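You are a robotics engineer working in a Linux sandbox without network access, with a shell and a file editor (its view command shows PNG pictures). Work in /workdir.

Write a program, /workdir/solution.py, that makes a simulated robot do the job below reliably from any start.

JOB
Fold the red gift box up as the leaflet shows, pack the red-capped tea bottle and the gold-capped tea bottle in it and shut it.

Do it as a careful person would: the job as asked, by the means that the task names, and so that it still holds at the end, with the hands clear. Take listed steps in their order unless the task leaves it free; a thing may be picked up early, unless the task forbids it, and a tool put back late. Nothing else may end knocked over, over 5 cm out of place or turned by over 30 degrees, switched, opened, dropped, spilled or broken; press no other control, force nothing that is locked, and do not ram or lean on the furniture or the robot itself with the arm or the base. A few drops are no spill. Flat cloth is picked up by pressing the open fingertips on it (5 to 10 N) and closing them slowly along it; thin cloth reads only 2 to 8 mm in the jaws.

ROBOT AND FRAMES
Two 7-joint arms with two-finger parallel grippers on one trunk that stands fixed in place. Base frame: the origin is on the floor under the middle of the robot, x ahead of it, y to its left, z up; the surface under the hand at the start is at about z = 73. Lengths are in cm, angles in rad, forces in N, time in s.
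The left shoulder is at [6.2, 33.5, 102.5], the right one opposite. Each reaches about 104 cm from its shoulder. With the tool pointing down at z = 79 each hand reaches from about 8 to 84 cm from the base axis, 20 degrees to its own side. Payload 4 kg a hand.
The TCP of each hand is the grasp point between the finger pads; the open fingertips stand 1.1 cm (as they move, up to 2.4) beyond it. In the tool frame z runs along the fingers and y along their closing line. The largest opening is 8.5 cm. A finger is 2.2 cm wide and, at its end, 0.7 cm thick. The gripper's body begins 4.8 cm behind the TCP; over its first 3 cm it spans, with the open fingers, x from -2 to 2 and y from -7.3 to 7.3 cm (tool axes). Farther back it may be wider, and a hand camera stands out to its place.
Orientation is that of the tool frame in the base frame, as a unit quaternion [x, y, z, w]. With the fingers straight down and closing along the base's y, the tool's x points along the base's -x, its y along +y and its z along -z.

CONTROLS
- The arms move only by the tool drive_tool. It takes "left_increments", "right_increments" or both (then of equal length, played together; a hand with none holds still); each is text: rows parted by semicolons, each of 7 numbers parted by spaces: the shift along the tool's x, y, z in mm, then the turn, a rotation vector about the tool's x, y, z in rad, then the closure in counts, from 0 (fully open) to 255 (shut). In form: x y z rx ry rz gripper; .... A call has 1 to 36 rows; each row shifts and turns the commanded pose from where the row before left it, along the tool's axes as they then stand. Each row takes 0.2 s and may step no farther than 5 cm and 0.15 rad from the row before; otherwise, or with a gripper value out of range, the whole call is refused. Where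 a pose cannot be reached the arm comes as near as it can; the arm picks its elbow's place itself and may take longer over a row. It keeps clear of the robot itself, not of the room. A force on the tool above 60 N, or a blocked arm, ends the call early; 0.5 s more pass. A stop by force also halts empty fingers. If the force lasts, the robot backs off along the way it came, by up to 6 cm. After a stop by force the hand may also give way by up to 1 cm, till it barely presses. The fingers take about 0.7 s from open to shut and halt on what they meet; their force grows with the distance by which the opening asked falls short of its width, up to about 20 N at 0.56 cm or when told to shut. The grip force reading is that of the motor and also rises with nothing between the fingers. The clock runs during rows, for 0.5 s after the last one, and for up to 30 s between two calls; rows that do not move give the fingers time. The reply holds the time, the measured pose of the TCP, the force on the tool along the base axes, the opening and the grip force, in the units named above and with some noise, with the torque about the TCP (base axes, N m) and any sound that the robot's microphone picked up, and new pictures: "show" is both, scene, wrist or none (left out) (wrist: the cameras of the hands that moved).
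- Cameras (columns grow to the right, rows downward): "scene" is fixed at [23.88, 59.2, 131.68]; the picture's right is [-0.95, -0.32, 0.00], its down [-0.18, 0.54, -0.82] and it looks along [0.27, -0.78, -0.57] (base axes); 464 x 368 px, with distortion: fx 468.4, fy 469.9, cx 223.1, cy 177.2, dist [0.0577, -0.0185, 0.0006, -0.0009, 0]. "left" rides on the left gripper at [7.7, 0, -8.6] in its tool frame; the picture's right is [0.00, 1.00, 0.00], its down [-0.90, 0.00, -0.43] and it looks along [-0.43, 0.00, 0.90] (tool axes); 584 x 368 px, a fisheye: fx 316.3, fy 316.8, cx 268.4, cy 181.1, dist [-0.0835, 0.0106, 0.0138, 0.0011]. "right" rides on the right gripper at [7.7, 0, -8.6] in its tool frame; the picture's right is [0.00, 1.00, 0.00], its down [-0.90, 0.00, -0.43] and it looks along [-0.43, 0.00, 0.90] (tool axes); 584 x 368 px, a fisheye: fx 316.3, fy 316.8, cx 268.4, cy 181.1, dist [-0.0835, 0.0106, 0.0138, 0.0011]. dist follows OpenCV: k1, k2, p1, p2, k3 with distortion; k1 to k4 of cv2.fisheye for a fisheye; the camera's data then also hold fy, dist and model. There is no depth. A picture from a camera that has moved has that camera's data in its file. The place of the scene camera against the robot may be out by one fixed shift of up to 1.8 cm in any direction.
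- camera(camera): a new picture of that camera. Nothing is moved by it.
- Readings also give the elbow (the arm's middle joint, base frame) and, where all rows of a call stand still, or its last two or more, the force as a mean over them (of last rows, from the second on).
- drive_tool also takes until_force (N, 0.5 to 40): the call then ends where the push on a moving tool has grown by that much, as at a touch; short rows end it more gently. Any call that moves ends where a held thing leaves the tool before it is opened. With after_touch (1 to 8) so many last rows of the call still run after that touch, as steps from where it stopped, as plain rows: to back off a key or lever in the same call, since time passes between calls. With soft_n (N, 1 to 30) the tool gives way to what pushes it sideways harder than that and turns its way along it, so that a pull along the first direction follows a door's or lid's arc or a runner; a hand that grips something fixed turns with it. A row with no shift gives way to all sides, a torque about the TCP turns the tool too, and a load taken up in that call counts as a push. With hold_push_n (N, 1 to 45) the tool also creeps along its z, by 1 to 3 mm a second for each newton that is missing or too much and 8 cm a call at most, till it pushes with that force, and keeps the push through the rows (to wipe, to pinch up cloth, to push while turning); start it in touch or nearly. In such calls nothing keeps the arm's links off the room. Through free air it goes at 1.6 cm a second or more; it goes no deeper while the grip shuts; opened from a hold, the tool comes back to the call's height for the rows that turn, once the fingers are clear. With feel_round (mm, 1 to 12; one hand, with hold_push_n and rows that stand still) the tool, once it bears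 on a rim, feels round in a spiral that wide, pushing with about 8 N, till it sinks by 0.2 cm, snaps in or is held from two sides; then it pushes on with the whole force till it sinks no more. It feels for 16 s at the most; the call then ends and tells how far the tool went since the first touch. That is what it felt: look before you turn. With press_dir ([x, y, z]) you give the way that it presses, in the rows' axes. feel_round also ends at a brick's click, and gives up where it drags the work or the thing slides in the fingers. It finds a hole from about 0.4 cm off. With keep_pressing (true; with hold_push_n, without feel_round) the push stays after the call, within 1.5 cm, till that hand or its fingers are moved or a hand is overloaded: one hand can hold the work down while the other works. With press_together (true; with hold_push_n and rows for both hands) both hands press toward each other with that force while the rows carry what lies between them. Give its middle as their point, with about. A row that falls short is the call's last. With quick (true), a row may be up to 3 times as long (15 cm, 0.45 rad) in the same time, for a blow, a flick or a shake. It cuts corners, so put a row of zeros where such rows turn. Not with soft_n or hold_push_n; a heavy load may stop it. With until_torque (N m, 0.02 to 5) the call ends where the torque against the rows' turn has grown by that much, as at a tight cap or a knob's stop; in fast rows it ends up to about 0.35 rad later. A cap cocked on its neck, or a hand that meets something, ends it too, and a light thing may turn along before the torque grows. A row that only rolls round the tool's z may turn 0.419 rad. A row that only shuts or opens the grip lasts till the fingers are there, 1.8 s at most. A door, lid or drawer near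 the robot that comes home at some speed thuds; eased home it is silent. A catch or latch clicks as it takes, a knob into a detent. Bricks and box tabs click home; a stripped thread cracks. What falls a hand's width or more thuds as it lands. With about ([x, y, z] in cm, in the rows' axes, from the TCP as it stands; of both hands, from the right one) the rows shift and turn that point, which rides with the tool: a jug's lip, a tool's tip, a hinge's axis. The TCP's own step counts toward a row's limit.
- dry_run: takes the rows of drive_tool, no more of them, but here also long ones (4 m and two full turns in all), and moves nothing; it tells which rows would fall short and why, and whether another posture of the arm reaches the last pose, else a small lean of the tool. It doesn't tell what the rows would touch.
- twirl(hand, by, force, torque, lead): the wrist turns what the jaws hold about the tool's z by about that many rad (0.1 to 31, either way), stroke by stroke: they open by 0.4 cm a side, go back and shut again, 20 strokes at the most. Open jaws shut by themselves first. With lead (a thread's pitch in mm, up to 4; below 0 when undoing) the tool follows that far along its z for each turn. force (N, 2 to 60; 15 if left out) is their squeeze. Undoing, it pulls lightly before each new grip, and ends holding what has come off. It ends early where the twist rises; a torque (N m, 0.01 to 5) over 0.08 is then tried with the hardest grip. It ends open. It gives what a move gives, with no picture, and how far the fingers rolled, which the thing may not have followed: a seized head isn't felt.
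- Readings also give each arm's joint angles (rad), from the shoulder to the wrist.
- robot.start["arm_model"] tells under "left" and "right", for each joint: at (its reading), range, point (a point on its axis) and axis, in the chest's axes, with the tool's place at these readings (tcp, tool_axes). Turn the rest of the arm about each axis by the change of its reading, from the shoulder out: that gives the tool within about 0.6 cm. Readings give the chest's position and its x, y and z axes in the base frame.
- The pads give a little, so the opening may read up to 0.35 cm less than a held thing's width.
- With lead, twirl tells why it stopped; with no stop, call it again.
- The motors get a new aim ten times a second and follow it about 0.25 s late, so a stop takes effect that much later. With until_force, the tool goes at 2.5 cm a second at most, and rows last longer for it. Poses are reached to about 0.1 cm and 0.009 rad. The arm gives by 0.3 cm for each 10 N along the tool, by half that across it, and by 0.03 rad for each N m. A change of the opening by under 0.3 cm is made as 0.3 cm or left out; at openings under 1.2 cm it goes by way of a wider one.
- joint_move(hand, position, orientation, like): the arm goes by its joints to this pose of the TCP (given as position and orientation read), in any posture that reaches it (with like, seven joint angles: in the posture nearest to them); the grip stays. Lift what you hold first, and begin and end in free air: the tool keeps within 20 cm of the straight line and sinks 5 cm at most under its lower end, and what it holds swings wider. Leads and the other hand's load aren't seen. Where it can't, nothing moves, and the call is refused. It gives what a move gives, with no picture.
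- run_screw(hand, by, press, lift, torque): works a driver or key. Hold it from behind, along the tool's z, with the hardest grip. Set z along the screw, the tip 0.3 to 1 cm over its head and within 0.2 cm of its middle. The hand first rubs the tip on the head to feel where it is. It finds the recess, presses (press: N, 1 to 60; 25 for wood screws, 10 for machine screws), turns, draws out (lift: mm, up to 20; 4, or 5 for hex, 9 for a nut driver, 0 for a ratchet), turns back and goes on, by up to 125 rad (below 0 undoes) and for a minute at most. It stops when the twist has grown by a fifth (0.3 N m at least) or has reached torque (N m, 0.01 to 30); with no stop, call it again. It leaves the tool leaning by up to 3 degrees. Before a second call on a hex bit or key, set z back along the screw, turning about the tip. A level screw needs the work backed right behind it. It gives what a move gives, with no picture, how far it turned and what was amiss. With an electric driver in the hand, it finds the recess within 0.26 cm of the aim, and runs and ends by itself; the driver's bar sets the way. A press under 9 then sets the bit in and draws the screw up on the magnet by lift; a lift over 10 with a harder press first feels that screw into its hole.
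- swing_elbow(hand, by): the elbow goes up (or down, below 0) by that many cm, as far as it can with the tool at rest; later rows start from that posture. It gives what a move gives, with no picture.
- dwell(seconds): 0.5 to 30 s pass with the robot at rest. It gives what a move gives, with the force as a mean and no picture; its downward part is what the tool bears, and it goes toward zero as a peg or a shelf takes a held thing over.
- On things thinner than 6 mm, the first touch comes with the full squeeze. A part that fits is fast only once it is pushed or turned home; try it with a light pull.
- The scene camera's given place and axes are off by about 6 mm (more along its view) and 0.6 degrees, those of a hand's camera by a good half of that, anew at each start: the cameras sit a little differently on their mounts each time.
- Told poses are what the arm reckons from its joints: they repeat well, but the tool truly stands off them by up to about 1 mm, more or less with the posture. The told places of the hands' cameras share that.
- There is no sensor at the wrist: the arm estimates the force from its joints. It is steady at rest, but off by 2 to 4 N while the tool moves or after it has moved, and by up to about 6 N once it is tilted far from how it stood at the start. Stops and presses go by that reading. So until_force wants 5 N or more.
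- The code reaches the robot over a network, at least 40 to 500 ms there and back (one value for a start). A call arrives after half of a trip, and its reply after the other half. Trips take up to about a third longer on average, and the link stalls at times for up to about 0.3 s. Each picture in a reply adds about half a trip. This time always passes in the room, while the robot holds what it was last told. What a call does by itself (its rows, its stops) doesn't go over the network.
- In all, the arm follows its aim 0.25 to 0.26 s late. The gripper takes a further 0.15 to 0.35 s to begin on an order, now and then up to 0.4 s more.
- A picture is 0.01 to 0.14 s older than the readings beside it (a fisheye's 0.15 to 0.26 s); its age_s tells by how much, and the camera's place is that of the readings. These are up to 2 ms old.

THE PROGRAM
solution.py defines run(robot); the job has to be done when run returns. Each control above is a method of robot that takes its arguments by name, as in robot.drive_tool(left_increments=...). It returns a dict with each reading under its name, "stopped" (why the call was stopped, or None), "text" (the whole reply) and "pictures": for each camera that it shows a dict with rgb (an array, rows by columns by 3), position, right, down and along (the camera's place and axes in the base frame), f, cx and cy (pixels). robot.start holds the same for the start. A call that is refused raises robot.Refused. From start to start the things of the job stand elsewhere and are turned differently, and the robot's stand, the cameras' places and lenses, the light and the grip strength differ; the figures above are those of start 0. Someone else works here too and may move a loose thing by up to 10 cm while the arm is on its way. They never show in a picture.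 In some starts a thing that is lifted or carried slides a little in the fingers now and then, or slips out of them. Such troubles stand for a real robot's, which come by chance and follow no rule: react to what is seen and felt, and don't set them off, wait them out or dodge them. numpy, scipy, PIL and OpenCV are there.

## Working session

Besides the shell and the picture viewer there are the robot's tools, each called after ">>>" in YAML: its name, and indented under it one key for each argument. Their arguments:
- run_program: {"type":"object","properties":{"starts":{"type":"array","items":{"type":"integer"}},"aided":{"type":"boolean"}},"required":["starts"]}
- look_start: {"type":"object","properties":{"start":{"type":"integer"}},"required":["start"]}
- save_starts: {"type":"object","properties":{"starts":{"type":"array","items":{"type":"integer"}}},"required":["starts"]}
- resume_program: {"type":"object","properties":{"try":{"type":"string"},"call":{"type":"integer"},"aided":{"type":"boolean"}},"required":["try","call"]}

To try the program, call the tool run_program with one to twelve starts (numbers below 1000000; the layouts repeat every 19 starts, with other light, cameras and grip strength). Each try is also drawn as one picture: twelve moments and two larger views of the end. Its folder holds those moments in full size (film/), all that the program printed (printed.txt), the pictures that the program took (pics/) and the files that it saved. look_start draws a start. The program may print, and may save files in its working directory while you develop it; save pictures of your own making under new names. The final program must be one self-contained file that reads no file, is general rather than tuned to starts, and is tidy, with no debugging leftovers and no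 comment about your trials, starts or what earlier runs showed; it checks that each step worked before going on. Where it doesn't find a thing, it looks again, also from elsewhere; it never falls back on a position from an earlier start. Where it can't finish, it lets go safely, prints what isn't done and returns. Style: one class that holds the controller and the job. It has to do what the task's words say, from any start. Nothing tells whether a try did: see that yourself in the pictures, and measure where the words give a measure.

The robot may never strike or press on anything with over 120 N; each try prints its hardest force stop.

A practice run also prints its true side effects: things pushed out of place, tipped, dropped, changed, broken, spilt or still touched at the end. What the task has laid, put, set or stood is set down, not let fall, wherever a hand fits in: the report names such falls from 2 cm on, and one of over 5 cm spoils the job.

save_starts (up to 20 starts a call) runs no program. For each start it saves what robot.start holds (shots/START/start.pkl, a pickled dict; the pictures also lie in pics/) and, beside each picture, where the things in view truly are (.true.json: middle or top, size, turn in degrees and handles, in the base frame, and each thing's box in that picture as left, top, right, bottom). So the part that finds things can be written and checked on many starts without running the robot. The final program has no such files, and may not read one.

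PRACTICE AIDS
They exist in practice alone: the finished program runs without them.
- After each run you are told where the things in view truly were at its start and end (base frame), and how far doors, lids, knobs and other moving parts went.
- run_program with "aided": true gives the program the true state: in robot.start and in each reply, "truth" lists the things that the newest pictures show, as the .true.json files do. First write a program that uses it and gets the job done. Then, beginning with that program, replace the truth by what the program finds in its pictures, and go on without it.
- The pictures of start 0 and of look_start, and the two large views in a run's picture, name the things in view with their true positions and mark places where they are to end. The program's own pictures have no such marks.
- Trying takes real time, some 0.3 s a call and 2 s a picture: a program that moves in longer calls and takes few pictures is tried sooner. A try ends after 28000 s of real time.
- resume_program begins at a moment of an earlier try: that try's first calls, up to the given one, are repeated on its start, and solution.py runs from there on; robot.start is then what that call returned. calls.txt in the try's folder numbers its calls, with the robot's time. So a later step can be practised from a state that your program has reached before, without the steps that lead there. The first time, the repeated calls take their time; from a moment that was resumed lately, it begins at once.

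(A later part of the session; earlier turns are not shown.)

```bash
cd /workdir; cat src/b_arm.py
```

```text
class GiftBoxPacker:
    """Moves the arms, finds the things and does the job. A step that goes wrong raises RuntimeError."""

    def __init__(self, robot):
        self.robot = robot
        self.readings = robot.start
        self.goal = {hand: (*self.pose(hand), closure(robot.start[hand + '_opening'])) for hand in SIDE}
        self.clicks = 0
        self.place = np.array([48., 0., -90.])              # x, y and yaw of the box frame
        self.folds = dict.fromkeys(PANELS, 0.)
        self.mounts = {hand: np.zeros(6) for hand in SIDE}  # shift and turn of each camera on its mount
        self.bottles = {}                                   # x, y, tilt and heading of each
        self.room = None                                    # free room round each cell of the table
        self.near = self.far = None                         # x of the table's edge and of the leaflet's stand

    # ------------------------------------------------------------------ the arms

    def pose(self, hand):
        turn = Rotation.from_quat(self.readings[hand + '_orientation']).as_matrix()
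        return np.array(self.readings[hand + '_position'], float), turn

    def opening(self, hand):
        return self.readings[hand + '_opening']

    def force(self, hand):
        return np.array(self.readings[hand + '_contact_force'], float)

    def to_base(self, points, place=None):
        x, y, yaw = self.place if place is None else place
        return np.asarray(points, float) @ rot(Z, yaw).T + [x, y, TABLE]

    def key(self, tip, turn, opening=0, offset=(0, 0, 0), place=None):
        """The key that puts the middle of the fingertips, or a point that far off it, at a spot in the box frame."""
        turn = rot(Z, (self.place if place is None else place)[2]) @ turn
        return self.to_base(tip, place) - turn @ (offset + overhang(opening) * Z), turn, closure(opening)

    def against(self, point, normal, turn, press=0.):
        """The key that sets the shut fingertips against a face."""
        return self.key(point + normal * (depth(turn, -normal) - press), turn)

    def move(self, hand, *keys, **options):
        self.drive({hand: keys}, **options)

    def drive(self, paths, step=4., turn=.14, still=0, **options):
        """Lead hands through their keys together, in rows of at most `step` cm and `turn` rad, then `still` rows."""
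        rows = {hand: [self.goal[hand]] for hand in paths}
        for i in range(max(map(len, paths.values()))):
            legs = {hand: (rows[hand][-1], keys[min(i, len(keys) - 1)]) for hand, keys in paths.items()}
            count = 1
            for hand, (start, end) in legs.items():
                turns = Rotation.from_matrix([between(hand, start, end, share)[1] for share in np.linspace(0, 1, 9)])
                sweep = 8 * (turns[:-1].inv() * turns[1:]).magnitude().max()
                count = max(count, int(np.ceil(max(np.linalg.norm(end[0] - start[0]) / step, sweep / turn) - 1e-6)))
            for hand, (start, end) in legs.items():
                rows[hand] += [between(hand, start, end, j / count) for j in range(1, count + 1)]
        self.play({hand: keys[1:] + keys[-1:] * still for hand, keys in rows.items()}, **options)

    def play(self, rows, show='none', exact=True, loaded=False, patience=12, **options):
        """Send rows of keys as increments, and go on where a call ends early for a harmless reason."""
        count = max(map(len, rows.values()))
        increments = {}
        for hand, keys in rows.items():
            lines = []
            for (position, turn, _), key in zip([self.goal[hand], *keys], keys[:MOST_ROWS]):
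                row = [*turn.T @ (key[0] - position) * 10, *Rotation.from_matrix(turn.T @ key[1]).as_rotvec()]
                lines.append(' '.join(f'{value:.5f}' for value in row) + f' {key[2]}')
            increments[hand + '_increments'] = '; '.join(lines)
        try:
            self.note(self.robot.drive_tool(show=show if count <= MOST_ROWS else 'none', **increments, **options))
        except self.robot.Refused as refusal:
            raise RuntimeError(f'a move was refused ({refusal})') from refusal
        stop = self.readings['stopped'] or ''
        stopped = re.search(r'row (\d+)', stop)
        short = re.search(r'out of reach.*?row (\d+).*?short by ([\d.]+) cm and ([\d.]+) rad', self.readings['text'])
        done = int((stopped or short)[1]) if stopped or short else min(count, MOST_ROWS)
        self.goal.update({hand: keys[min(done, count) - 1] for hand, keys in rows.items()})
        self.resync(SIDE if stop else rows if short else ())
        if 'as was asked' in stop:
            return
        if 'left the tool' in stop and not loaded:              # card that springs off a finger counts as that, too
            done -= 1
        elif stop:
            raise RuntimeError(stop)
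        elif short and exact and (float(short[2]) > 1 or float(short[3]) > .15):
            raise RuntimeError('a pose was out of reach')
        if done < count and patience:
            rest = {hand: keys[done:] for hand, keys in rows.items()}
            self.drive(rest, show=show, exact=exact, loaded=loaded, patience=patience - 1, **options)

    def note(self, readings):
        self.readings = readings
        self.clicks += ' '.join(re.findall(r'heard:.*', readings['text'])).count('click')

    def resync(self, hands):
        """After a stop, the robot counts increments from where the hands are."""
        self.goal.update({hand: (*self.pose(hand), self.goal[hand][2]) for hand in hands})

    def wait(self, seconds):
        self.note(self.robot.dwell(seconds=seconds))

    def rise(self, keys):
        """Bring hands to keys high over the table, straight up at first."""
        self.drive({hand: [lifted(self.goal[hand], 24), key] for hand, key in keys.items()}, exact=False)

    def straighten(self, keys):
        """Take up keys in free air with the arms in their usual posture."""
        for hand, (position, turn, grip) in keys.items():
            for shift in (0 * X, 5 * X, 6 * Z, 8 * (X + Z)):
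                try:
                    self.note(self.robot.joint_move(hand=hand, position=list(position + shift), like=POSTURE,
                                                    orientation=list(Rotation.from_matrix(turn).as_quat())))
                except self.robot.Refused:
                    continue
                self.goal[hand] = (position + shift, turn, grip)
                self.resync(SIDE if self.readings['stopped'] else ())
                break

    def withdraw(self):
        """Let go of what the fingers hold and take both hands back and up from the work."""
        paths = {}
        for hand, key in self.goal.items():
            if self.opening(hand) > .15:
                key = gripping(key, OPEN if self.opening(hand) < 3 else self.opening(hand) + 2)
            back = (key[0] + 3 * (Z - key[1][:, 2]), *key[1:])
            paths[hand] = [key] * 7 + ([back, raised(back, 14)] if key[0][2] < TABLE + 20 else [])
        try:
            self.drive(paths, step=1.5, exact=False)
        except RuntimeError as trouble:
            print(f'The hands could not withdraw fully: {trouble}.')
```

```bash
cd /workdir; cat src/d_fold.py
```

```text
    # ------------------------------------------------------------------ creasing the blank

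    def hold(self, hand, spot, turn, opening):
        """Press the card onto the table with the fingertips; returns the keys that lift the hand off again."""
        down = self.key([*spot, BOARD + depth(turn, -Z, opening)], turn, opening)
        self.move(hand, raised(down, 12), raised(down, 1.5), still=1)
        self.move(hand, raised(down, -1.6), step=.6, still=1)
        return raised(down, 2), raised(down, 14)

    def prise(self, hand, pivot, axis, edge, turn, top=55, preload=1.3):
        """Raise a flat flap by pushing on its free edge with the shut fingers and carrying it along its arc."""
        inward = np.cross(axis, Z)

        def at(angle, push, height=0.):
            return self.key(swing(pivot, axis, angle, [*edge, 0])[0] + inward * (push - 1.1) + Z * height, turn)

        first = np.degrees(.4 / ((pivot - [*edge, 0]) @ inward))
        self.move(hand, at(0, -1.3, 8), at(0, -1.3, 1), still=1)
        self.move(hand, at(0, -1.2, .3), at(0, -1, -.15), at(0, preload - .3, -.12), step=.5, still=2)
        self.move(hand, at(first, preload - .3), step=.3, still=2)      # a small lift first takes the edge off the table
        self.move(hand, at(first, -1), step=1, still=1)
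        self.move(hand, at(0, -1, -.15), at(0, preload, -.12), step=.5, still=2)
        for angle in np.linspace(first, top, 7):
            self.move(hand, at(angle, preload), step=.3)

    def crease(self, hand, panel, edge, turn, top, preload=1.3, follow=0):
        """Prise a flap up and hold it folded over to the top angle, so that it springs back to about upright."""
        _, pivot, axis, _ = PANELS[panel]
        inward = np.cross(axis, Z)
        self.prise(hand, pivot, axis, edge, turn, preload=preload)

        def at(angle):
            leaning = rot(axis, -follow * np.clip((angle - 85) / 50, 0, 1)) @ turn
            return self.against(*folded(panel, [angle], [*edge, 0] + 1.4 * inward), leaning, .2)

        self.move(hand, *map(at, np.linspace(85, top, 7)), step=.7)
        self.wait(6)
        clear = self.key([*edge, 6] + inward, turn)
        self.move(hand, *map(at, np.linspace(top, 80, 5)[1:]), clear, raised(clear, 8), step=2)

    def front_hand(self):
        """The hand on the side where the front wall lies, unless that is too near to its shoulder."""
        hand = 'right' if np.cos(np.radians(self.place[2])) > 0 else 'left'
        edge = self.to_base([5 * SIDE[hand], -15, 0])[:2]
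        return hand if np.linalg.norm(edge - SHOULDER[hand]) > 28 else OTHER[hand]

    def clearance(self):
        """Room to spare for a finger to stand on the table before the edge of the front wall."""
        return self.to_base([5 * SIDE[self.front_hand()], -15.8, 0])[0] - max(self.near - .6, PLATFORM + .5)

    def drag_blank(self):
        """Press lightly on the blank and drag it ahead, away from the edge of the table."""
        hand, down = self.front_hand(), self.key([0, -3, BOARD], aim(0), 7)
        ahead = (down[0] + (1 - self.clearance()) * X, *down[1:])
        self.approach({hand: [raised(down, 16)]})
        self.move(hand, raised(down, 1.5), still=1)
        self.move(hand, raised(down, -.5), raised(down, -.5), raised(ahead, -.5), step=.5, still=2)
        self.move(hand, raised(ahead, 2), raised(ahead, 16))

    def fold_front_wall(self):
        hand = self.front_hand()
        side = SIDE[hand]
        holding = rot(Z, 20 * side) @ aim(0, lean(30, 0, -1))
        self.approach({OTHER[hand]: [self.key([0, 2, 20], holding, OPEN)],
                       hand: [self.key([11 * side, -16, 22], aim(0))]})
        off = self.hold(OTHER[hand], (0, 2), holding, OPEN)
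        self.crease(hand, 'front wall', (5 * side, -13.35), aim(0), 136)
        self.move(hand, self.key([11 * side, -13, 20], aim(0)))
        self.move(OTHER[hand], *off)

    def slide_box(self, hand, target):
        """Pinch the raised front wall and slide the box to a place, clear of the platform and the leaflet's stand."""
        side, start = SIDE[hand], self.place.copy()
        way = np.array([*(target - start)[:2], wrap(target[2] - start[2])])
        heading = min((90, -90), key=lambda heading: max(abs(wrap(yaw + 90 + heading - 35 * side))
                                                         for yaw in (start[2], target[2])))

        def at(height, opening, place):
            point = folded('front wall', [82], (5 * side, -6.7 - height, MID))[0]
            return self.key(point, aim(heading, lean(8, 0, 1)), opening, place=place)

        places = [start + share * way for share in np.linspace(0, 1, 13)[1:]]
        corners = outlines(self.folds.values())
        for place in places[:-1]:
            ahead = corners @ rot(Z, place[2])[0]
            place[0] = max(min(place[0], self.far - 3 - ahead.max()), PLATFORM - ahead.min())
        self.approach({hand: [at(16, 4, start)]})
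        self.move(hand, at(8, 4, start), at(3, 4, start), still=1)
        self.move(hand, at(3, 0, start))
        if not .05 < self.opening(hand) < 1:
            raise RuntimeError('the front wall is not between the fingers')
        self.move(hand, *[at(3, 0, place) for place in places], step=1.5, turn=.06, still=1)
        self.place = places[-1]
        self.move(hand, at(3, 4, self.place))
        self.move(hand, at(16, 4, self.place))

    def crease_tuck(self):
        holding = aim(0, lean(30, 0, 1))
        self.approach({'left': [self.key([-12, 30, 14], aim(0))], 'right': [self.key([8, 8, 20], holding, OPEN)]})
        off = self.hold('right', (2.5, 18.3), holding, OPEN)
        self.crease('left', 'tuck', (-4, 32.5), aim(0), 144, follow=20)
        self.drive({'left': [self.key([-16, 26, 18], aim(0))], 'right': off})

    def crease_wing(self, hand):
        side = SIDE[hand]
        turn, holding = aim(-90 * side), aim(-90 * side, lean(25, side, 0))
        self.approach({hand: [self.key([17 * side, 21.5, 16], turn)],
                       OTHER[hand]: [self.key([-9 * side, 18, 16], holding, 7)]})
        off = self.hold(OTHER[hand], (-2 * side, 18.3), holding, 7)
        self.crease(hand, hand + ' wing', (14.1 * side, 21.5), turn, 158, preload=1.1, follow=20)
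        self.move(OTHER[hand], *off)

    def fold_back_wall(self):
        """Lift the lid by its tuck until the back wall's crease gives, then push both over from behind."""
        holding, u = aim(0, lean(46, -1, -.25)), -2

        def pinch(angle, opening, back=2.6):
            turn = rot(X, np.interp(angle, [0, 60], [np.clip(self.folds['tuck'] - 90, -7, 12), 45]))
            tip = folded('back wall', [angle], (u, 26.45, MID))[0] + back * turn[:, 2]
            return self.key(tip, turn @ aim(90), opening)

        def edge(angle):
            return self.key(folded('back wall', [angle], (u, 26.6, 0))[0] + [0, .8, -3], aim(0))

        def face(angle, radius):
            return self.against(*folded('back wall', [angle], (u, 6.7 + radius, 0)), aim(0))

        self.approach({'left': [raised(pinch(0, 4, 8), 4)], 'right': [self.key([18, -1, 18], holding)]})
        self.move('left', pinch(0, 4, 8), pinch(0, 4), still=1)
        self.move('left', pinch(0, 0))
        if not .05 < self.opening('left') < 1:
            raise RuntimeError('the tuck is not between the fingers')
        off = self.hold('right', (14, 0), holding, 0)
        self.move('left', *[pinch(angle, 0) for angle in (5, 10, 15, 20, 25, 32, 39, 46, 53, 60)], step=1.5, still=1)
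        self.wait(3)
        self.move('left', *[pinch(angle, 0) for angle in (45, 35, 28)], step=2, still=1)
        self.move('left', pinch(28, 4))
        self.move('left', pinch(28, 4, 12))
        self.move('left', *[self.key([u, v, z], aim(0)) for v, z in ((24, 22), (28, 18), (28, 2))])
        over = [face(105, 17), face(120, 15), face(130, 12), face(136, 9)]
        self.move('left', *map(edge, (15, 22, 30, 42, 55, 70, 85)), *over, step=1.5)
        self.wait(6)
        self.move('left', *over[2::-1], face(90, 17), edge(70), edge(62), step=2.5)
        self.drive({'left': [self.key([-22, 18, 24], aim(0))], 'right': [off[0], self.key([22, -1, 18], holding)]})

    def fold_ears(self, hand):
        side = SIDE[hand]
        holding = aim(-90 * side, lean(18, side, 0))
        self.approach({hand: [self.key([20 * side, 0, 22], aim(-60 * side, tilt(.3 * side, 0)))],
                       OTHER[hand]: [self.key([-9 * side, -1, 24], holding, 6)]})
        off = self.hold(OTHER[hand], (-3 * side, -.5), holding, 6)
        for wall, end in (('back', 1), ('front', -1)):
            def at(angle, gap=0., height=0.):
                point, normal = folded(f'{hand} {wall} ear', [angle, self.folds[wall + ' wall'] + 2],
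                                       (14.1 * side, 9 * end, 0))
                heading, u, v = (np.interp(angle, [0, 90, 155], values)
                                 for values in ((0, 80, 90 + 10 * end), (.35, .65, .85), (.22, .05, -.22)))
                return self.against(point + height * Z, normal, aim(-side * heading, tilt(side * u, end * v)), .1 - gap)

            if self.folds[f'{hand} {wall} ear'] < 72:
                self.move(hand, at(0, 5, 10), at(0, 4), at(0, 2), still=1)
                self.move(hand, *map(at, [*np.linspace(0, 90, 7), *np.linspace(90, 153, 6)[1:]]), step=.8)
                self.wait(6)
                self.move(hand, *map(at, (136, 119, 102, 85)), at(80, 2), at(80, 4, 9), step=2)
        self.move(OTHER[hand], *off)

    def raise_inner_wall(self, hand):
        side = SIDE[hand]
        turn, holding = aim(-90 * side), aim(90 * side, lean(3, side, 0))
        pivot, axis = np.array([16.6 * side, 0, MID]), -side * Y

        def at(angle):
            leaning = aim(-90 * side, lean(np.interp(angle, [40, 60, 90, 110], [0, 15, 35, 42]), -side, 0))
            return self.against(*swing(pivot, axis, angle, (22.1 * side, 0, 0)), leaning, .2)

        self.approach({hand: [self.key([27 * side, 0, 16], turn)],
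                       OTHER[hand]: [self.key([-2 * side, -6, 24], aim(0), 7),
                                     self.key([10 * side, -2, 16], holding, 7)]})
        off = self.hold(OTHER[hand], (11.9 * side, 0), holding, 7)
        self.prise(hand, pivot, axis, (23.55 * side, 0), turn, top=40)
        self.move(hand, *map(at, (60, 75, 90, 100, 112)), step=.7)
        self.wait(5)
        self.move(hand, at(90), at(60), self.key([26 * side, 0, 5], turn), self.key([28 * side, 0, 16], turn), step=2)
        self.move(OTHER[hand], *off, self.key([0, -6, 24], aim(0), 6))

    def raise_outer_wall(self, hand):
        """Crease the inner wall right over, so that it stays square, and prise the outer wall up by its far edge."""
        side, panel = SIDE[hand], hand + ' outer wall'
        turn, holding = aim(-90 * side), aim(-90 * side, lean(18, side, 0))

        def over(angle):
            pivot = np.array([16.6 * side, 0, MID + .35 * angle / 180])
            return self.against(*swing(pivot, -side * Y, angle, (21.8 * side, 0, 0)),
                                aim(-90 * side, lean(15, -side, 0)), .2)

        def edge(angle, push):
            return self.key(folded(panel, [angle], (16.85 * side, 0, 0))[0] + side * (1.1 - push) * X, turn)

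        def face(angle):
            return self.key(folded(panel, [angle], (16.2 * side, 0, 0))[0] + side * .6 * X, turn)

        self.approach({hand: [self.key([28 * side, 0, 16], turn)],
                       OTHER[hand]: [self.key([-9 * side, -2, 24], holding, 6)]})
        off = self.hold(OTHER[hand], (-3.5 * side, 0), holding, 5)
        self.move(hand, self.key([25 * side, 0, 4], turn), over(50), still=1)
        self.move(hand, *map(over, np.linspace(70, 170, 7)), step=.8)
        self.wait(6)
        self.move(hand, *map(over, (150, 125, 100, 85)), self.key([19.5 * side, 0, 3], turn), step=2)
        self.move(hand, edge(0, -1), edge(0, .9), step=.5, still=2)
        self.move(hand, *[edge(angle, 1) for angle in (8, 16, 24, 32, 42)], step=.4, still=1)
        self.move(hand, *map(face, (52, 60, 68, 74)), step=.5)
        self.wait(5)
        self.move(hand, face(60), edge(45, 0), self.key([21 * side, 0, 5], turn), self.key([25 * side, 0, 9], turn),
                  step=1.5)
        self.drive({OTHER[hand]: off, hand: [self.key([20 * side, -6, 20], aim(0))]})

    # ------------------------------------------------------------------ locking the ends

    def brace_walls(self):
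        """Hold the back and front wall upright with the left hand on their ears; returns the keys that take it off."""
        opening, pushing = 6.3, aim(0, tilt(.5, -.25))
        clear = self.key([-18, -2, 20], aim(-90, lean(40, 1, 0)), opening)
        waiting = self.key([6, -14, 16], pushing)

        def at(v, z, roll=10, u=-9.5):
            turn = rot(X, -roll) @ rot(Z, 5) @ aim(-90, lean(78, 1, 0))
            return self.key([u, v, z], turn, opening, (-1.1, -opening / 2, -2))

        def push(angle):
            return self.against(*folded('front wall', [angle], (-6, -12, 0)), pushing, .2)

        self.approach({'left': [clear], 'right': [waiting]})
        self.move('left', at(5, 11, u=-16), at(6, 8, u=-13), at(6, 7.9), still=1)
        self.move('left', at(6, 6.9), at(4.6, 6.6), at(3.25, 6.1), at(3.25, 5.6), step=.3, still=1)
        self.move('right', self.key([0, -14, 14], pushing), push(50), still=1)
        self.move('right', push(70), push(91), step=.5, still=1)
        self.move('left', at(3.25, 5.1, 0), turn=.04, still=2)
        self.move('right', push(60), waiting)
        self.folds.update({'front wall': 90, 'back wall': 90})
        return raised(self.goal['left'], 4.5), clear

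    def fold_lid_back(self):
        """Crease the lid backwards, which takes its wings out of the way of the end walls."""
        def at(angle, gap=0.):
            turn = rot(Z, 22) @ aim(0, lean(np.interp(angle, [0, 95], [58, 15]), 0, 1))
            return self.against(*folded('lid', [-angle, 90], (-1, 19.35, BOARD), Z), turn, .1 - gap)

        self.move('right', self.key([5, -5, 18], rot(Z, 22) @ aim(0, lean(30, 0, 1))), at(0, 6.5), at(0, 1.5), still=1)
        self.move('right', *map(at, np.linspace(0, 110, 11)), step=.8, until_force=18)
        self.wait(6)
        self.move('right', *map(at, np.linspace(100, 40, 5)), at(40, 5), self.key([14, -6, 20], aim(0, lean(20, 0, 1))),
                  step=2)

    def roll_wall(self, hand):
        """Take the outer and inner wall between the fingers and shut them round the ears."""
        side = SIDE[hand]

        def outer_finger(u, z, angle, opening, back):
            turn = rot(X, 38 * back) @ aim(0, lean(angle, -side, 0))
            return self.key([side * u, .5, z], turn, opening, (0, side * opening / 2, 0))

        def raising(wall, radius, angle, back):
            u, _, z = folded('right outer wall', [wall], (9.62 + radius, 0, 0))[0]
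            return outer_finger(u, z, angle, OPEN, back)

        def rolling(bend, radius, z, back):
            top = np.interp(bend, [135, 180], [0, 75])
            point, normal = folded('right inner wall', [bend - top, top, 90], (17.02 + radius, 0, 0))
            span = np.array([9.72 - point[0], (point[2] - z) / np.cos(np.radians(38 * back))])
            return outer_finger(9.72, z, np.degrees(np.arctan2(span[1], span[0])), np.linalg.norm(span), back)

        self.move(hand, outer_finger(26, 16, 30, OPEN, 0), outer_finger(26, 7, 45, OPEN, 0),
                  outer_finger(19, 3.6, 50, OPEN, 0), raising(45, 5.4, 50, 0), still=1)
        self.move(hand, raising(60, 5.2, 50, .15), raising(75, 5, 48, .3), raising(89, 4.6, 45, .5), step=.7, still=1)
        for stage in ((90, 4.8, 4.6, .7), (105, 4.8, 4.3, .8), (120, 4.6, 4, .9), (135, 4.4, 3.8, 1),
                      (150, 4.2, 3.6, 1), (170, 4, 3.2, 1)):
            self.move(hand, rolling(*stage), step=.5, turn=.08, still=2, until_force=30)
            if closure(self.opening(hand) - 1.2) < self.goal[hand][2] and self.opening(hand) > 4:
                raise RuntimeError('the inner wall is stuck between the fingers')
        self.astride(hand, 3, 0, step=.5)
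        self.astride(hand, 2.2, 0)

    def astride(self, hand, z, opening, v=.5, step=.3, still=3):
        """Move with one finger on either side of the doubled end wall."""
        self.move(hand, self.key([9.28 * SIDE[hand], v, z], rot(X, 38) @ aim(0), opening), step=step, still=still)

    def latch_wall(self, hand):
        """Pinch the doubled wall lightly and press on its top with the palm till both tabs click into their slots."""
        self.clicks = 0
        for opening in (.8, .9, .72, .8):
            self.astride(hand, 2, 1.8)
            self.astride(hand, 1.9, opening)
            for z in (1, .4, .1, -.15, -.35, -.55):
                self.astride(hand, z, opening)
                if self.clicks >= 2 or np.linalg.norm(self.force(hand)) > 50:
                    break
            self.wait(3)
            self.astride(hand, 2, opening, step=1, still=1)
            if self.clicks >= 2:
                break
        opening = 4 if self.clicks else OPEN
        self.astride(hand, 2.8, opening)
        self.astride(hand, 9, opening, v=-4, step=4, still=0)
        self.move(hand, self.key([20 * SIDE[hand], -4, 18], aim(0), opening))

    def lock_right_end(self):
        off = self.brace_walls()
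        if self.folds['lid'] > -60:
            self.fold_lid_back()
        self.look({'lid': -68}, hands=['right'])
        if self.folds['lid'] > -50:
            raise RuntimeError('the lid does not stay back')
        self.roll_wall('right')
        self.move('left', off[0], step=1.5)
        self.latch_wall('right')
        self.move('left', off[1])

    def lock_left_end(self):
        down = self.key([9.3, 0, 7], aim(-90, lean(20, -1, 0)))
        self.approach({'right': [raised(down, 10)]})
        self.move('right', raised(down, 1.5), still=1)
        self.move('right', raised(down, -1), step=.6, still=1)
        self.roll_wall('left')
        self.latch_wall('left')
        self.move('right', raised(down, 2), raised(down, 12))

    # ------------------------------------------------------------------ the lid

    def on_lid(self, angle, gap=0.):
        """The right hand's key on the outside of the lid."""
        return self.against(*folded('lid', [angle, 90], (3.5, 24.7, 0)), aim(0, tilt(.25, 0)), -gap)

    def bring_lid_over(self):
        """Hook the lid's edge with the right hand and swing it over the box, which the left hand holds down."""
        def edge(angle, gap=0., back=0.):
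            turn = aim(0, tilt(np.interp(angle, [-58, 30], [.5, .25]), np.interp(angle, [-58, -10], [-.2, 0])))
            tip = folded('lid', [angle, 90], (3.5, 26.45, 0))[0] + (.9 + gap) * Y + turn[:, 2] * (2.2 - back)
            return self.key(tip, turn)

        start = min(self.folds['lid'], 0)
        down = self.key([-9.6, -4.5, 7], aim(90, lean(27, 1, 0)))
        self.approach({'right': [edge(start, 2.5, 10)], 'left': [raised(down, 10)]})
        self.drive({'right': [edge(start, 2)], 'left': [raised(down, 1.5)]}, still=1)
        self.move('left', raised(down, -1), step=.6, still=1)
        self.move('right', *map(edge, np.linspace(start, 0, 7)), *map(self.on_lid, (15, 30, 45)), step=1.5, still=1)
        self.move('left', raised(down, 1.5), self.key([-20, -9, 15], aim(90, lean(20, 1, .5))))
        self.move('right', self.on_lid(52), step=.8)
        self.wait(4)
        self.move('right', *map(self.on_lid, (35, 20, 5)), self.on_lid(5, 2), raised(self.on_lid(5, 2), 8), step=2)

    def shut_lid(self):
        """The right hand brings the lid down while the left steers the tuck inside the front wall."""
        def tuck(angle, gap=0.):
            return self.against(*folded('tuck', [angle, 54, 90], (-4.5, 31.4, 0)), guiding, -gap)

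        def guide(v, z):
            return self.against(np.array([-4.5, v, z]), unit([0, -1, .2]), guiding)

        start, first, guiding = min(self.folds['lid'], 50), min(self.folds['tuck'], 95) - 5, aim(90, tilt(-.35, -.55))
        self.approach({'right': [raised(self.on_lid(start, 2), 7)],
                       'left': [self.key([-18, -9, 15], aim(90, lean(20, 1, .5)))]})
        self.move('right', self.on_lid(start, 2), *map(self.on_lid, np.linspace(start, 56, 5)), step=1.5)
        self.move('left', tuck(first, 3.5), step=2, still=1)
        self.move('left', *map(tuck, np.linspace(first, 105, 6)), guide(-4.9, 9.6), step=.6, still=1)
        unloaded = self.force('right')[2]
        for angle, v, z in ((59, -4.7, 9.4), (62, -4.7, 9.1), (65, -4.8, 8.9), (68, -5.2, 8.8), (71, -5.6, 8.8)):
            self.drive({'right': [self.on_lid(angle)], 'left': [guide(v, z)]}, step=.4, still=1)
            if self.force('right')[2] > unloaded + 10:
                self.move('right', self.on_lid(45), step=1)
                self.move('left', guide(-12, 11), step=1.5)
                raise RuntimeError('the tuck stands on the front wall')
        self.move('left', guide(-9, 9.5), guide(-12, 16), self.key([-22, -10, 26], aim(45)))
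        self.move('right', *map(self.on_lid, (76, 81, 85)), step=.4, still=2, until_force=18)
        if self.readings['stopped']:
            raise RuntimeError('something keeps the lid from going down')
        self.move('right', *map(self.on_lid, (88, 90, 92, 94)), step=.4, still=2, until_force=25)
        self.wait(5)
        self.move('right', self.on_lid(90, 2), self.on_lid(90, 14), step=1)
```

```bash
cd /workdir; cat src/f_job.py; cat src/e_bottle.py; cat src/z_dev.py src/r.py; cat dev/prise.py
```

```text
    # ------------------------------------------------------------------ the job

    def attempt(self, what, step, look, done, tries=7):
        """Do a step and look, till it is seen to have worked."""
        for _ in range(tries):
            if done():
                return
            try:
                step()
            except RuntimeError as trouble:
                print(f'While trying to {what}: {trouble}.')
                self.withdraw()
            look()
        if not done():
            raise RuntimeError(f'could not {what}')

    def fold(self, what, step, angles, slack=16, along=()):
        """Attempt a step that has to bring hinges to these angles, less the slack; others move along with them."""
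        self.attempt(what, step, lambda: self.look({**angles, **dict(along)}),
                     lambda: all(self.folds[name] > angle - slack for name, angle in angles.items()))

    def shift(self, hand, x, y):
        target = np.array([x, y, -90.])
        self.attempt('slide the box into place', lambda: self.slide_box(hand(), target), self.look,
                     lambda: np.linalg.norm((self.place - target)[:2]) < 2 and abs(wrap(self.place[2] + 90)) < 4)

    def park(self, name):
        spot = self.parking_spot(name)
        self.attempt(f'put the {name}-capped bottle aside',
                     lambda: self.stand_up(name) if self.lying(name) else self.carry(name, spot),
                     lambda: self.seek_bottle(name),
                     lambda: np.linalg.norm(self.bottles[name][:2] - spot) < 3 and not self.lying(name))

    def clear_table(self):
        for name in list(self.bottles):
            self.park(name)
        self.look()

    def form_box(self):
        self.attempt('draw the blank onto the table', self.drag_blank, self.look, lambda: self.clearance() > 0)
        self.fold('fold the front wall up', self.fold_front_wall, {'front wall': 74})
        self.shift(self.front_hand, min(38, self.far - 40), 6)
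        self.fold('crease the tuck', self.crease_tuck, {'tuck': 82})
        for hand in SIDE:
            self.fold(f'crease the {hand} wing', lambda: self.crease_wing(hand), {hand + ' wing': 93})
        self.fold('fold the back wall up', self.fold_back_wall, {'back wall': 69})
        self.shift(lambda: 'right', min(50, self.far - 20), 0)
        for hand in ('right', 'left'):
            self.fold(f'fold the {hand} ears in', lambda: self.fold_ears(hand),
                      {hand + ' back ear': 88, hand + ' front ear': 88})
        for hand, lock in (('right', self.lock_right_end), ('left', self.lock_left_end)):
            self.fold(f'raise the {hand} inner wall', lambda: self.raise_inner_wall(hand), {hand + ' inner wall': 59})
            self.fold(f'raise the {hand} outer wall', lambda: self.raise_outer_wall(hand),
                      {hand + ' outer wall': 42, hand + ' inner wall': 94})
            square = [f'{hand} {name}' for name in LOCKED] + ['front wall', 'back wall']
            self.fold(f'lock the {hand} end', lock, {hand + ' outer wall': 90}, 10,
                      {**dict.fromkeys(square, 90), 'lid': -68})

    def pack(self, name, spot, v):
        """Bring a bottle beside the box, lift it in with a fresh grip, stand it at a spot and lay it down at v."""
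        def step():
            bottle = self.bottles[name]
            inside, beside = self.to_base([[*spot, 0], [15 * SIDE[self.bottle_hand(name)], spot[1] - 1, 0]])[:, :2]
            if self.lying(name):
                self.stand_up(name)
            elif np.linalg.norm(bottle[:2] - inside) < 1.2:
                self.lay_down(name, v)
            elif self.in_box(bottle):
                self.carry(name, inside)
            elif np.linalg.norm(bottle[:2] - beside) < 4:
                self.carry(name, inside, HIGH)
            else:
                self.carry(name, beside)

        def look():
            if not self.find_bottle(name, self.look(), self.place, 20):
                self.seek_bottle(name)
                self.look()

        self.attempt(f'pack the {name}-capped bottle', step, look,
                     lambda: self.lying(name) and self.in_box(self.bottles[name]), tries=12)

    def pack_bottles(self):
        self.pack('red', (5, .5), 3)
        free = -np.sign(self.to_box(self.bottles['red'])[1])
        self.pack('gold', (5, 3.2 * free), 2.7 * free)

    def shut_box(self):
        self.fold('bring the lid over', self.bring_lid_over, {'lid': 8}, along={'tuck': self.folds['tuck']})
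        self.fold('shut the lid', self.shut_lid, {'lid': 91}, 7, {'tuck': 88})

    def run(self):
        stages = {'find the things': self.survey, 'make room': self.clear_table, 'fold the box up': self.form_box,
                  'pack the bottles': self.pack_bottles, 'shut the box': self.shut_box}
        for what, stage in list(stages.items()):
            try:
                stage()
            except RuntimeError as trouble:
                self.withdraw()
                print(f'Stopped: {trouble}. Not done: {", ".join(stages)}.')
                return
            del stages[what]
        print('The box is folded up, packed with both bottles and shut.')


def run(robot):
    GiftBoxPacker(robot).run()
    # ------------------------------------------------------------------ the bottles

    def bottle_hand(self, name):
        return 'left' if self.bottles[name][1] > 0 else 'right'

    def lying(self, name):
        return self.bottles[name][2] > 45

    def to_box(self, spot):
        return (spot[:2] - self.place[:2]) @ rot(Z, self.place[2])[:2, :2]

    def in_box(self, spot):
        return np.all(np.abs(self.to_box(spot)) < [8, 5.5])

    def holds(self, hand, width=CAP_WIDTH):
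        return abs(self.opening(hand) - width) < .5

    def grip(self, hand, width=CAP_WIDTH):
        self.move(hand, gripping(self.goal[hand]))
        if not self.holds(hand, width):
            self.move(hand, gripping(self.goal[hand], width + 2))
            raise RuntimeError('the bottle is not between the fingers')

    def hover(self, hand, name, key):
        """Look at a bottle from a key over it, and follow it till it is seen twice in the same place."""
        for _ in range(4):
            before = self.bottles[name]
            self.move(hand, key(), still=1, show='wrist', exact=False)
            if not self.find_bottle(name, self.views(), before, 13) or self.bottles[name][2] != before[2]:
                break
            if np.linalg.norm((self.bottles[name] - before)[:2]) < 1.5:
                return
        raise RuntimeError('the bottle is not as it was seen')

    def carry(self, name, spot, height=LOW):
        """Take a standing bottle by its cap to a spot and set it down by touch, as it may slide in the fingers."""
        hand = self.bottle_hand(name)
        distance = np.linalg.norm(self.bottles[name][:2] - SHOULDER[hand])
        turn = aim(-90, lean(np.clip(1.5 * (distance - 55), 0, 45), 1, 0))

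        def over(spot, level, opening=0):
            floor = TABLE + BOARD * self.in_box(spot)
            return np.array([*spot[:2], floor + CAP_HEIGHT + .1 + level]) - .6 * turn[:, 2], turn, closure(opening)

        def bring(start, end):
            """Tells how high over the floor the hand came to rest."""
            self.move(hand, over(start, height), over(end, height), step=2.5, still=1, loaded=True)
            for level, step in ((LOW, .5), (0, .2)):
                if not self.readings['stopped']:
                    self.move(hand, over(end, level), step=step, still=1, loaded=True, until_force=8)
            return (self.goal[hand][0] - over(end, 0)[0])[2]

        self.hover(hand, name, lambda: over(self.bottles[name], 12, OPEN))
        start = self.bottles[name]
        self.move(hand, over(start, 5, OPEN), over(start, 0, OPEN), still=1)
        self.grip(hand)
        if height > LOW:
            self.watch(OTHER[hand])
        try:
            gap = bring(start, spot)
            if gap > 3:
                raise RuntimeError('something is under the bottle')
        except RuntimeError:
            if self.holds(hand):
                bring(self.goal[hand][0] + .6 * turn[:, 2], start)
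            raise
        if gap > height - .4:                                   # it has slid down, and its dragged foot trails behind
            self.move(hand, over(spot + 2.5 * unit(start[:2] - spot), gap), step=.5)
        self.move(hand, gripping(self.goal[hand], 6))
        self.move(hand, raised(self.goal[hand], 9))
        self.bottles[name] = np.array([*spot, 0, 0])

    def lay_down(self, name, v):
        """Tip a bottle that stands in the box over by its cap, till it lies along the box at v."""
        spot = self.to_box(self.bottles[name])

        def at(angle, opening=0., back=0.):
            late = np.clip((angle - 45) / 45, 0, 1)
            cap = [np.interp(angle, [0, 50, 90], [spot[0], -6.2, BOTTLE_HEIGHT / 2 - CAP_HEIGHT]),
                   spot[1] + late * (v - spot[1]),
                   BOARD + np.interp(angle, [0, 10, 80, 90], [0, .4, .4, 0])
                   + CAP_HEIGHT * np.cos(np.radians(angle)) + BOTTLE_RADIUS * np.sin(np.radians(angle))]
            turn = rot(Y, -angle) @ rot(Z, -15 * np.sign(v) * late) @ np.column_stack([Z, Y, -X])
            return gripping(self.key(cap + turn[:, 2] * (1 - back), turn, CAP_WIDTH), opening)

        self.move('right', raised(at(0, 6, 8), 8), at(0, 6, 8))
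        self.watch('left')
        self.move('right', at(0, 6), still=1)
        self.grip('right')
        self.move('right', *map(at, (*np.arange(7.5, 60, 7.5), *range(60, 91, 5))), step=1.2, turn=.1, still=1)
        self.move('right', at(90, 4.6), still=2)
        self.move('right', at(90, 4.6, 5), at(90, 4.6, 14), step=2)

    def stand_up(self, name):
        """Take a lying bottle round its middle, turn it upright in the air and set it down by touch at the side."""
        hand, spot = self.bottle_hand(name), self.parking_spot(name)

        def over(level, opening=0):
            x, y, _, heading = self.bottles[name]
            turn = aim(heading - 90) @ rot(Y, -12)
            return np.array([x, y, TABLE + BOTTLE_RADIUS + level]), turn, closure(opening)

        def upright(level):
            return np.array([*spot, TABLE + BOTTLE_HEIGHT / 2 + level]), aim(-90, lean(78, 1, 0)), closure(0)

        self.hover(hand, name, lambda: over(14, OPEN))
        self.move(hand, over(0, OPEN), still=1, exact=False)
        self.grip(hand, 2 * BOTTLE_RADIUS)
        self.move(hand, over(10), upright(6), upright(2.5), step=2.5, still=1, exact=False, loaded=True)
        self.move(hand, upright(-2), step=.3, exact=False, loaded=True, until_force=8)
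        self.move(hand, gripping(self.goal[hand], OPEN))
        self.move(hand, raised(self.goal[hand], 14))



import sys, pickle, traceback
np.set_printoptions(precision=2, suppress=True, linewidth=200)
SHORT = {'red gift box ': '', 'lid wing': 'wing', ' flap': ''}
ABBR = {'left ': 'L', 'right ': 'R', 'front ': 'f', 'back ': 'b', 'outer wall': 'out', 'inner wall': 'in', 'wall top': 'top'}
def log(*a):
    with open('log.txt', 'a') as f: _print(*a, file=f)
def abbr(n):
    for a, b in ABBR.items(): n = n.replace(a, b)
    return n
class Tap:
    """logs each call"""
    def __init__(s, robot): s.r = robot; s.start = robot.start; s.Refused = robot.Refused; s.n = 0; s.job = None; s.seen = {}; s.true = {}; s.take(robot.start)
    def take(s, r):
        for t in r.get('truth') or []:
            n = t['name']
            for a, b in SHORT.items(): n = n.replace(a, b)
            s.true[n] = t
    def changes(s):
        out = []
        for n, t in s.true.items():
            if 'now' in t and n in PANELS:
                if abs(t['now'] - s.seen.get(n, 0)) > 1.4: out.append('%s=%.0f' % (abbr(n), t['now'])); s.seen[n] = t['now']
            elif n == 'red gift box' or n.endswith('tea bottle'):
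                x = np.array([*t['centre'], t['yaw'] / 5 if 'box' in n else 0, t['tilt'] / 5])
                if np.abs(x - s.seen.get(n, 0)).max() > .15:
                    out.append('%s@%.1f,%.1f,%s%s' % ('' if 'box' in n else n[:3], *t['centre'][:2], '%.0f' % t['yaw'] if 'box' in n else '%.1f' % t['centre'][2], ' t%.0f' % t['tilt'] if t['tilt'] > .5 else '')); s.seen[n] = x
        return ' '.join(sorted(out))
    def call(s, name, **kw):
        where = [f for f in traceback.extract_stack()[:-2] if f.name not in ('play', 'drive', 'move', '<lambda>', 'astride', 'wait', 'note', 'grip')][-1]
        try: r = getattr(s.r, name)(**kw)
        except s.r.Refused as e: log('   ! refused', name, e); raise
        s.n += 1; s.take(r); s.clock = r.get('clock', getattr(s, 'clock', 0)); j = s.job; B = rot(Z, j.place[2]); parts = []
        for h in SIDE:
            if h + '_increments' in kw or kw.get('hand') == h:
                R = Rotation.from_quat(r[h + '_orientation']).as_matrix(); o = r[h + '_opening']
                tip = B.T @ (np.array(r[h + '_position']) + R[:, 2] * overhang(o) - j.to_base([0, 0, 0])); q = np.array(r[h + '_joint angles'])
                lim = np.array([3.05, 2.2, 3.05, 2.53, 3.05, 2.04, 3.05]) - np.abs(q)
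                parts.append('%s(%.1f %.1f %.1f) F(%.0f %.0f %.0f)%s%s%s' % (h[0].upper(), *tip, *B.T @ r[h + '_contact_force'], ' o%.2f' % o if .1 < o < 8.3 else '', ' J%d=%.2f' % (lim.argmin() + 1, q[lim.argmin()]) if lim.min() < .2 else '', ' elb%.0f' % r[h + '_elbow'][2] if r[h + '_elbow'][2] < 100 else ''))
        log('[%d %.0fs] %s:%d' % (s.n, r.get('clock', s.clock), where.name, where.lineno), *parts, '|', s.changes())
        for l in r['text'].split('\n'):
            if l.strip() and not l.startswith(('left_', 'right_', 'clock', 'chest', 'left joints allow', 'right joints allow', 'stops so far', 'hardest press')): log('   !', l[:250])
        return r
    def drive_tool(s, **kw): return s.call('drive_tool', **kw)
    def joint_move(s, **kw): return s.call('joint_move', **kw)
    def dwell(s, **kw): return s.call('dwell', **kw)
    def camera(s, **kw): return s.call('camera', **kw)
    def swing_elbow(s, **kw): return s.call('swing_elbow', **kw)
class Dev(GiftBoxPacker):
    def __init__(s, robot):
        super().__init__(Tap(robot)); s.robot.job = s; s.records = []
    def record(s, kind, **kw):
        s.records.append(dict(kind=kind, n=s.robot.n, hands=list(s.readings['pictures']), true=dict(s.robot.true), place=s.place.copy(), folds=dict(s.folds), mounts=dict(s.mounts), bottles=dict(s.bottles),
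                              readings={k: v for k, v in s.readings.items() if k.endswith(('_position', '_orientation', '_opening'))}, **kw))
        with open('records.pkl', 'wb') as f: pickle.dump(s.records, f)
    def truth(s):
        T = s.robot.true
        if 'red gift box' not in T: return s.place, s.folds
        b = T['red gift box']
        return np.array([*b['centre'][:2], b['yaw']], float), {n: T[n]['now'] if n in T and 'now' in T[n] else s.folds[n] for n in PANELS}
    def views(s):
        s.record('views'); return super().views()
    def locate(s, views, expected):
        s.record('look', expected=dict(expected)); super().locate(views, expected); p, f = s.truth(); e = s.place - p
        log('    V box %.1f,%.1f,%.1f err %.2f %.2f %.1f agree %.2f' % (*s.place, e[0], e[1], wrap(e[2]), s.agreement(views)), *['%s=%.0f(%.0f)' % (abbr(n), s.folds[n], f[n]) for n in PANELS if n in expected and len(expected) < 4 or abs(f[n] - s.folds[n]) > 10 or 'outer' in n and n in expected])
    def check_unmoved(s, views):
        score, state = s.fit_place(views, s.state())
        log('    V hover shift %.2f gain %.3f' % (np.linalg.norm(s.model(state) - s.model(s.state()), axis=1).mean(), score / max(s.match(views, s.state()), 1)))
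        super().check_unmoved(views)
    def map_table(s, views):
        super().map_table(views); log('    V table', s.near, s.far, s.mounts)
    def fit_bottle(s, name, views, centre, reach, lying):
        r = super().fit_bottle(name, views, centre, reach, lying); t = s.robot.true.get(name + '-capped tea bottle')
        log('    V bottle', name, '%.2f' % r[0], r[1], t and 'err %.2f' % np.linalg.norm(r[1][:2] - t['centre'][:2])); return r
_print = print
def print(*a): _print(*a); log('PRINT', *a)
def run(robot):
    job = Dev(robot)
    try: job.run()
    except Exception as e: log(traceback.format_exc()); _print('CRASH', repr(e)[:150])
    log('END', job.robot.changes())
def resume(robot, run=None, n=0):
    s = Dev(robot); s.robot.n = n
    for c in ('scene', 'left', 'right'): s.robot.camera(camera=c)
    s.place, s.folds = s.truth(); s.far = 80; s.near = 30; s.room = np.full(CELLS.shape[:2], 10.)
    if run:
        R = [r for r in pickle.load(open('/workdir/runs/%s/records.pkl' % run, 'rb'))]
        r = next(r for r in R if r['n'] > n); s.mounts, s.bottles, s.place, s.folds = r['mounts'], r['bottles'], r['place'], r['folds']
    for h in SIDE:
        if s.goal[h][2] > 238 and s.opening(h) < .5: s.goal[h] = (*s.goal[h][:2], 255)
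    return s
def guarded(f):
    def run(robot):
        try: f(robot)
        except Exception as e: log(traceback.format_exc()); _print('CRASH', repr(e)[:150])
    return run
import glob,re,sys
for d in sorted(glob.glob('/workdir/runs/%s*'%sys.argv[1]),key=lambda d:int(d.split('start')[-1])):
    L=open(d+'/log.txt').read().split('\n'); out=[]; prev=None
    for l in L:
        m=re.match(r'\[(\d+) ',l)
        if m and ' take:' in l: look=m[1]
        if m and ' prise:' in l: prev=l
        elif m and prev:
            ok=re.search(r'(\w+)=(\d\d)',prev.split('|')[1]); out.append(ok[0] if ok else 'FAIL@'+look); prev=None
    print(d.split('/')[-1],*out,'| short',sum('out of reach' in l for l in L),*[l[6:90] for l in L if l.startswith('PRINT While')])
```

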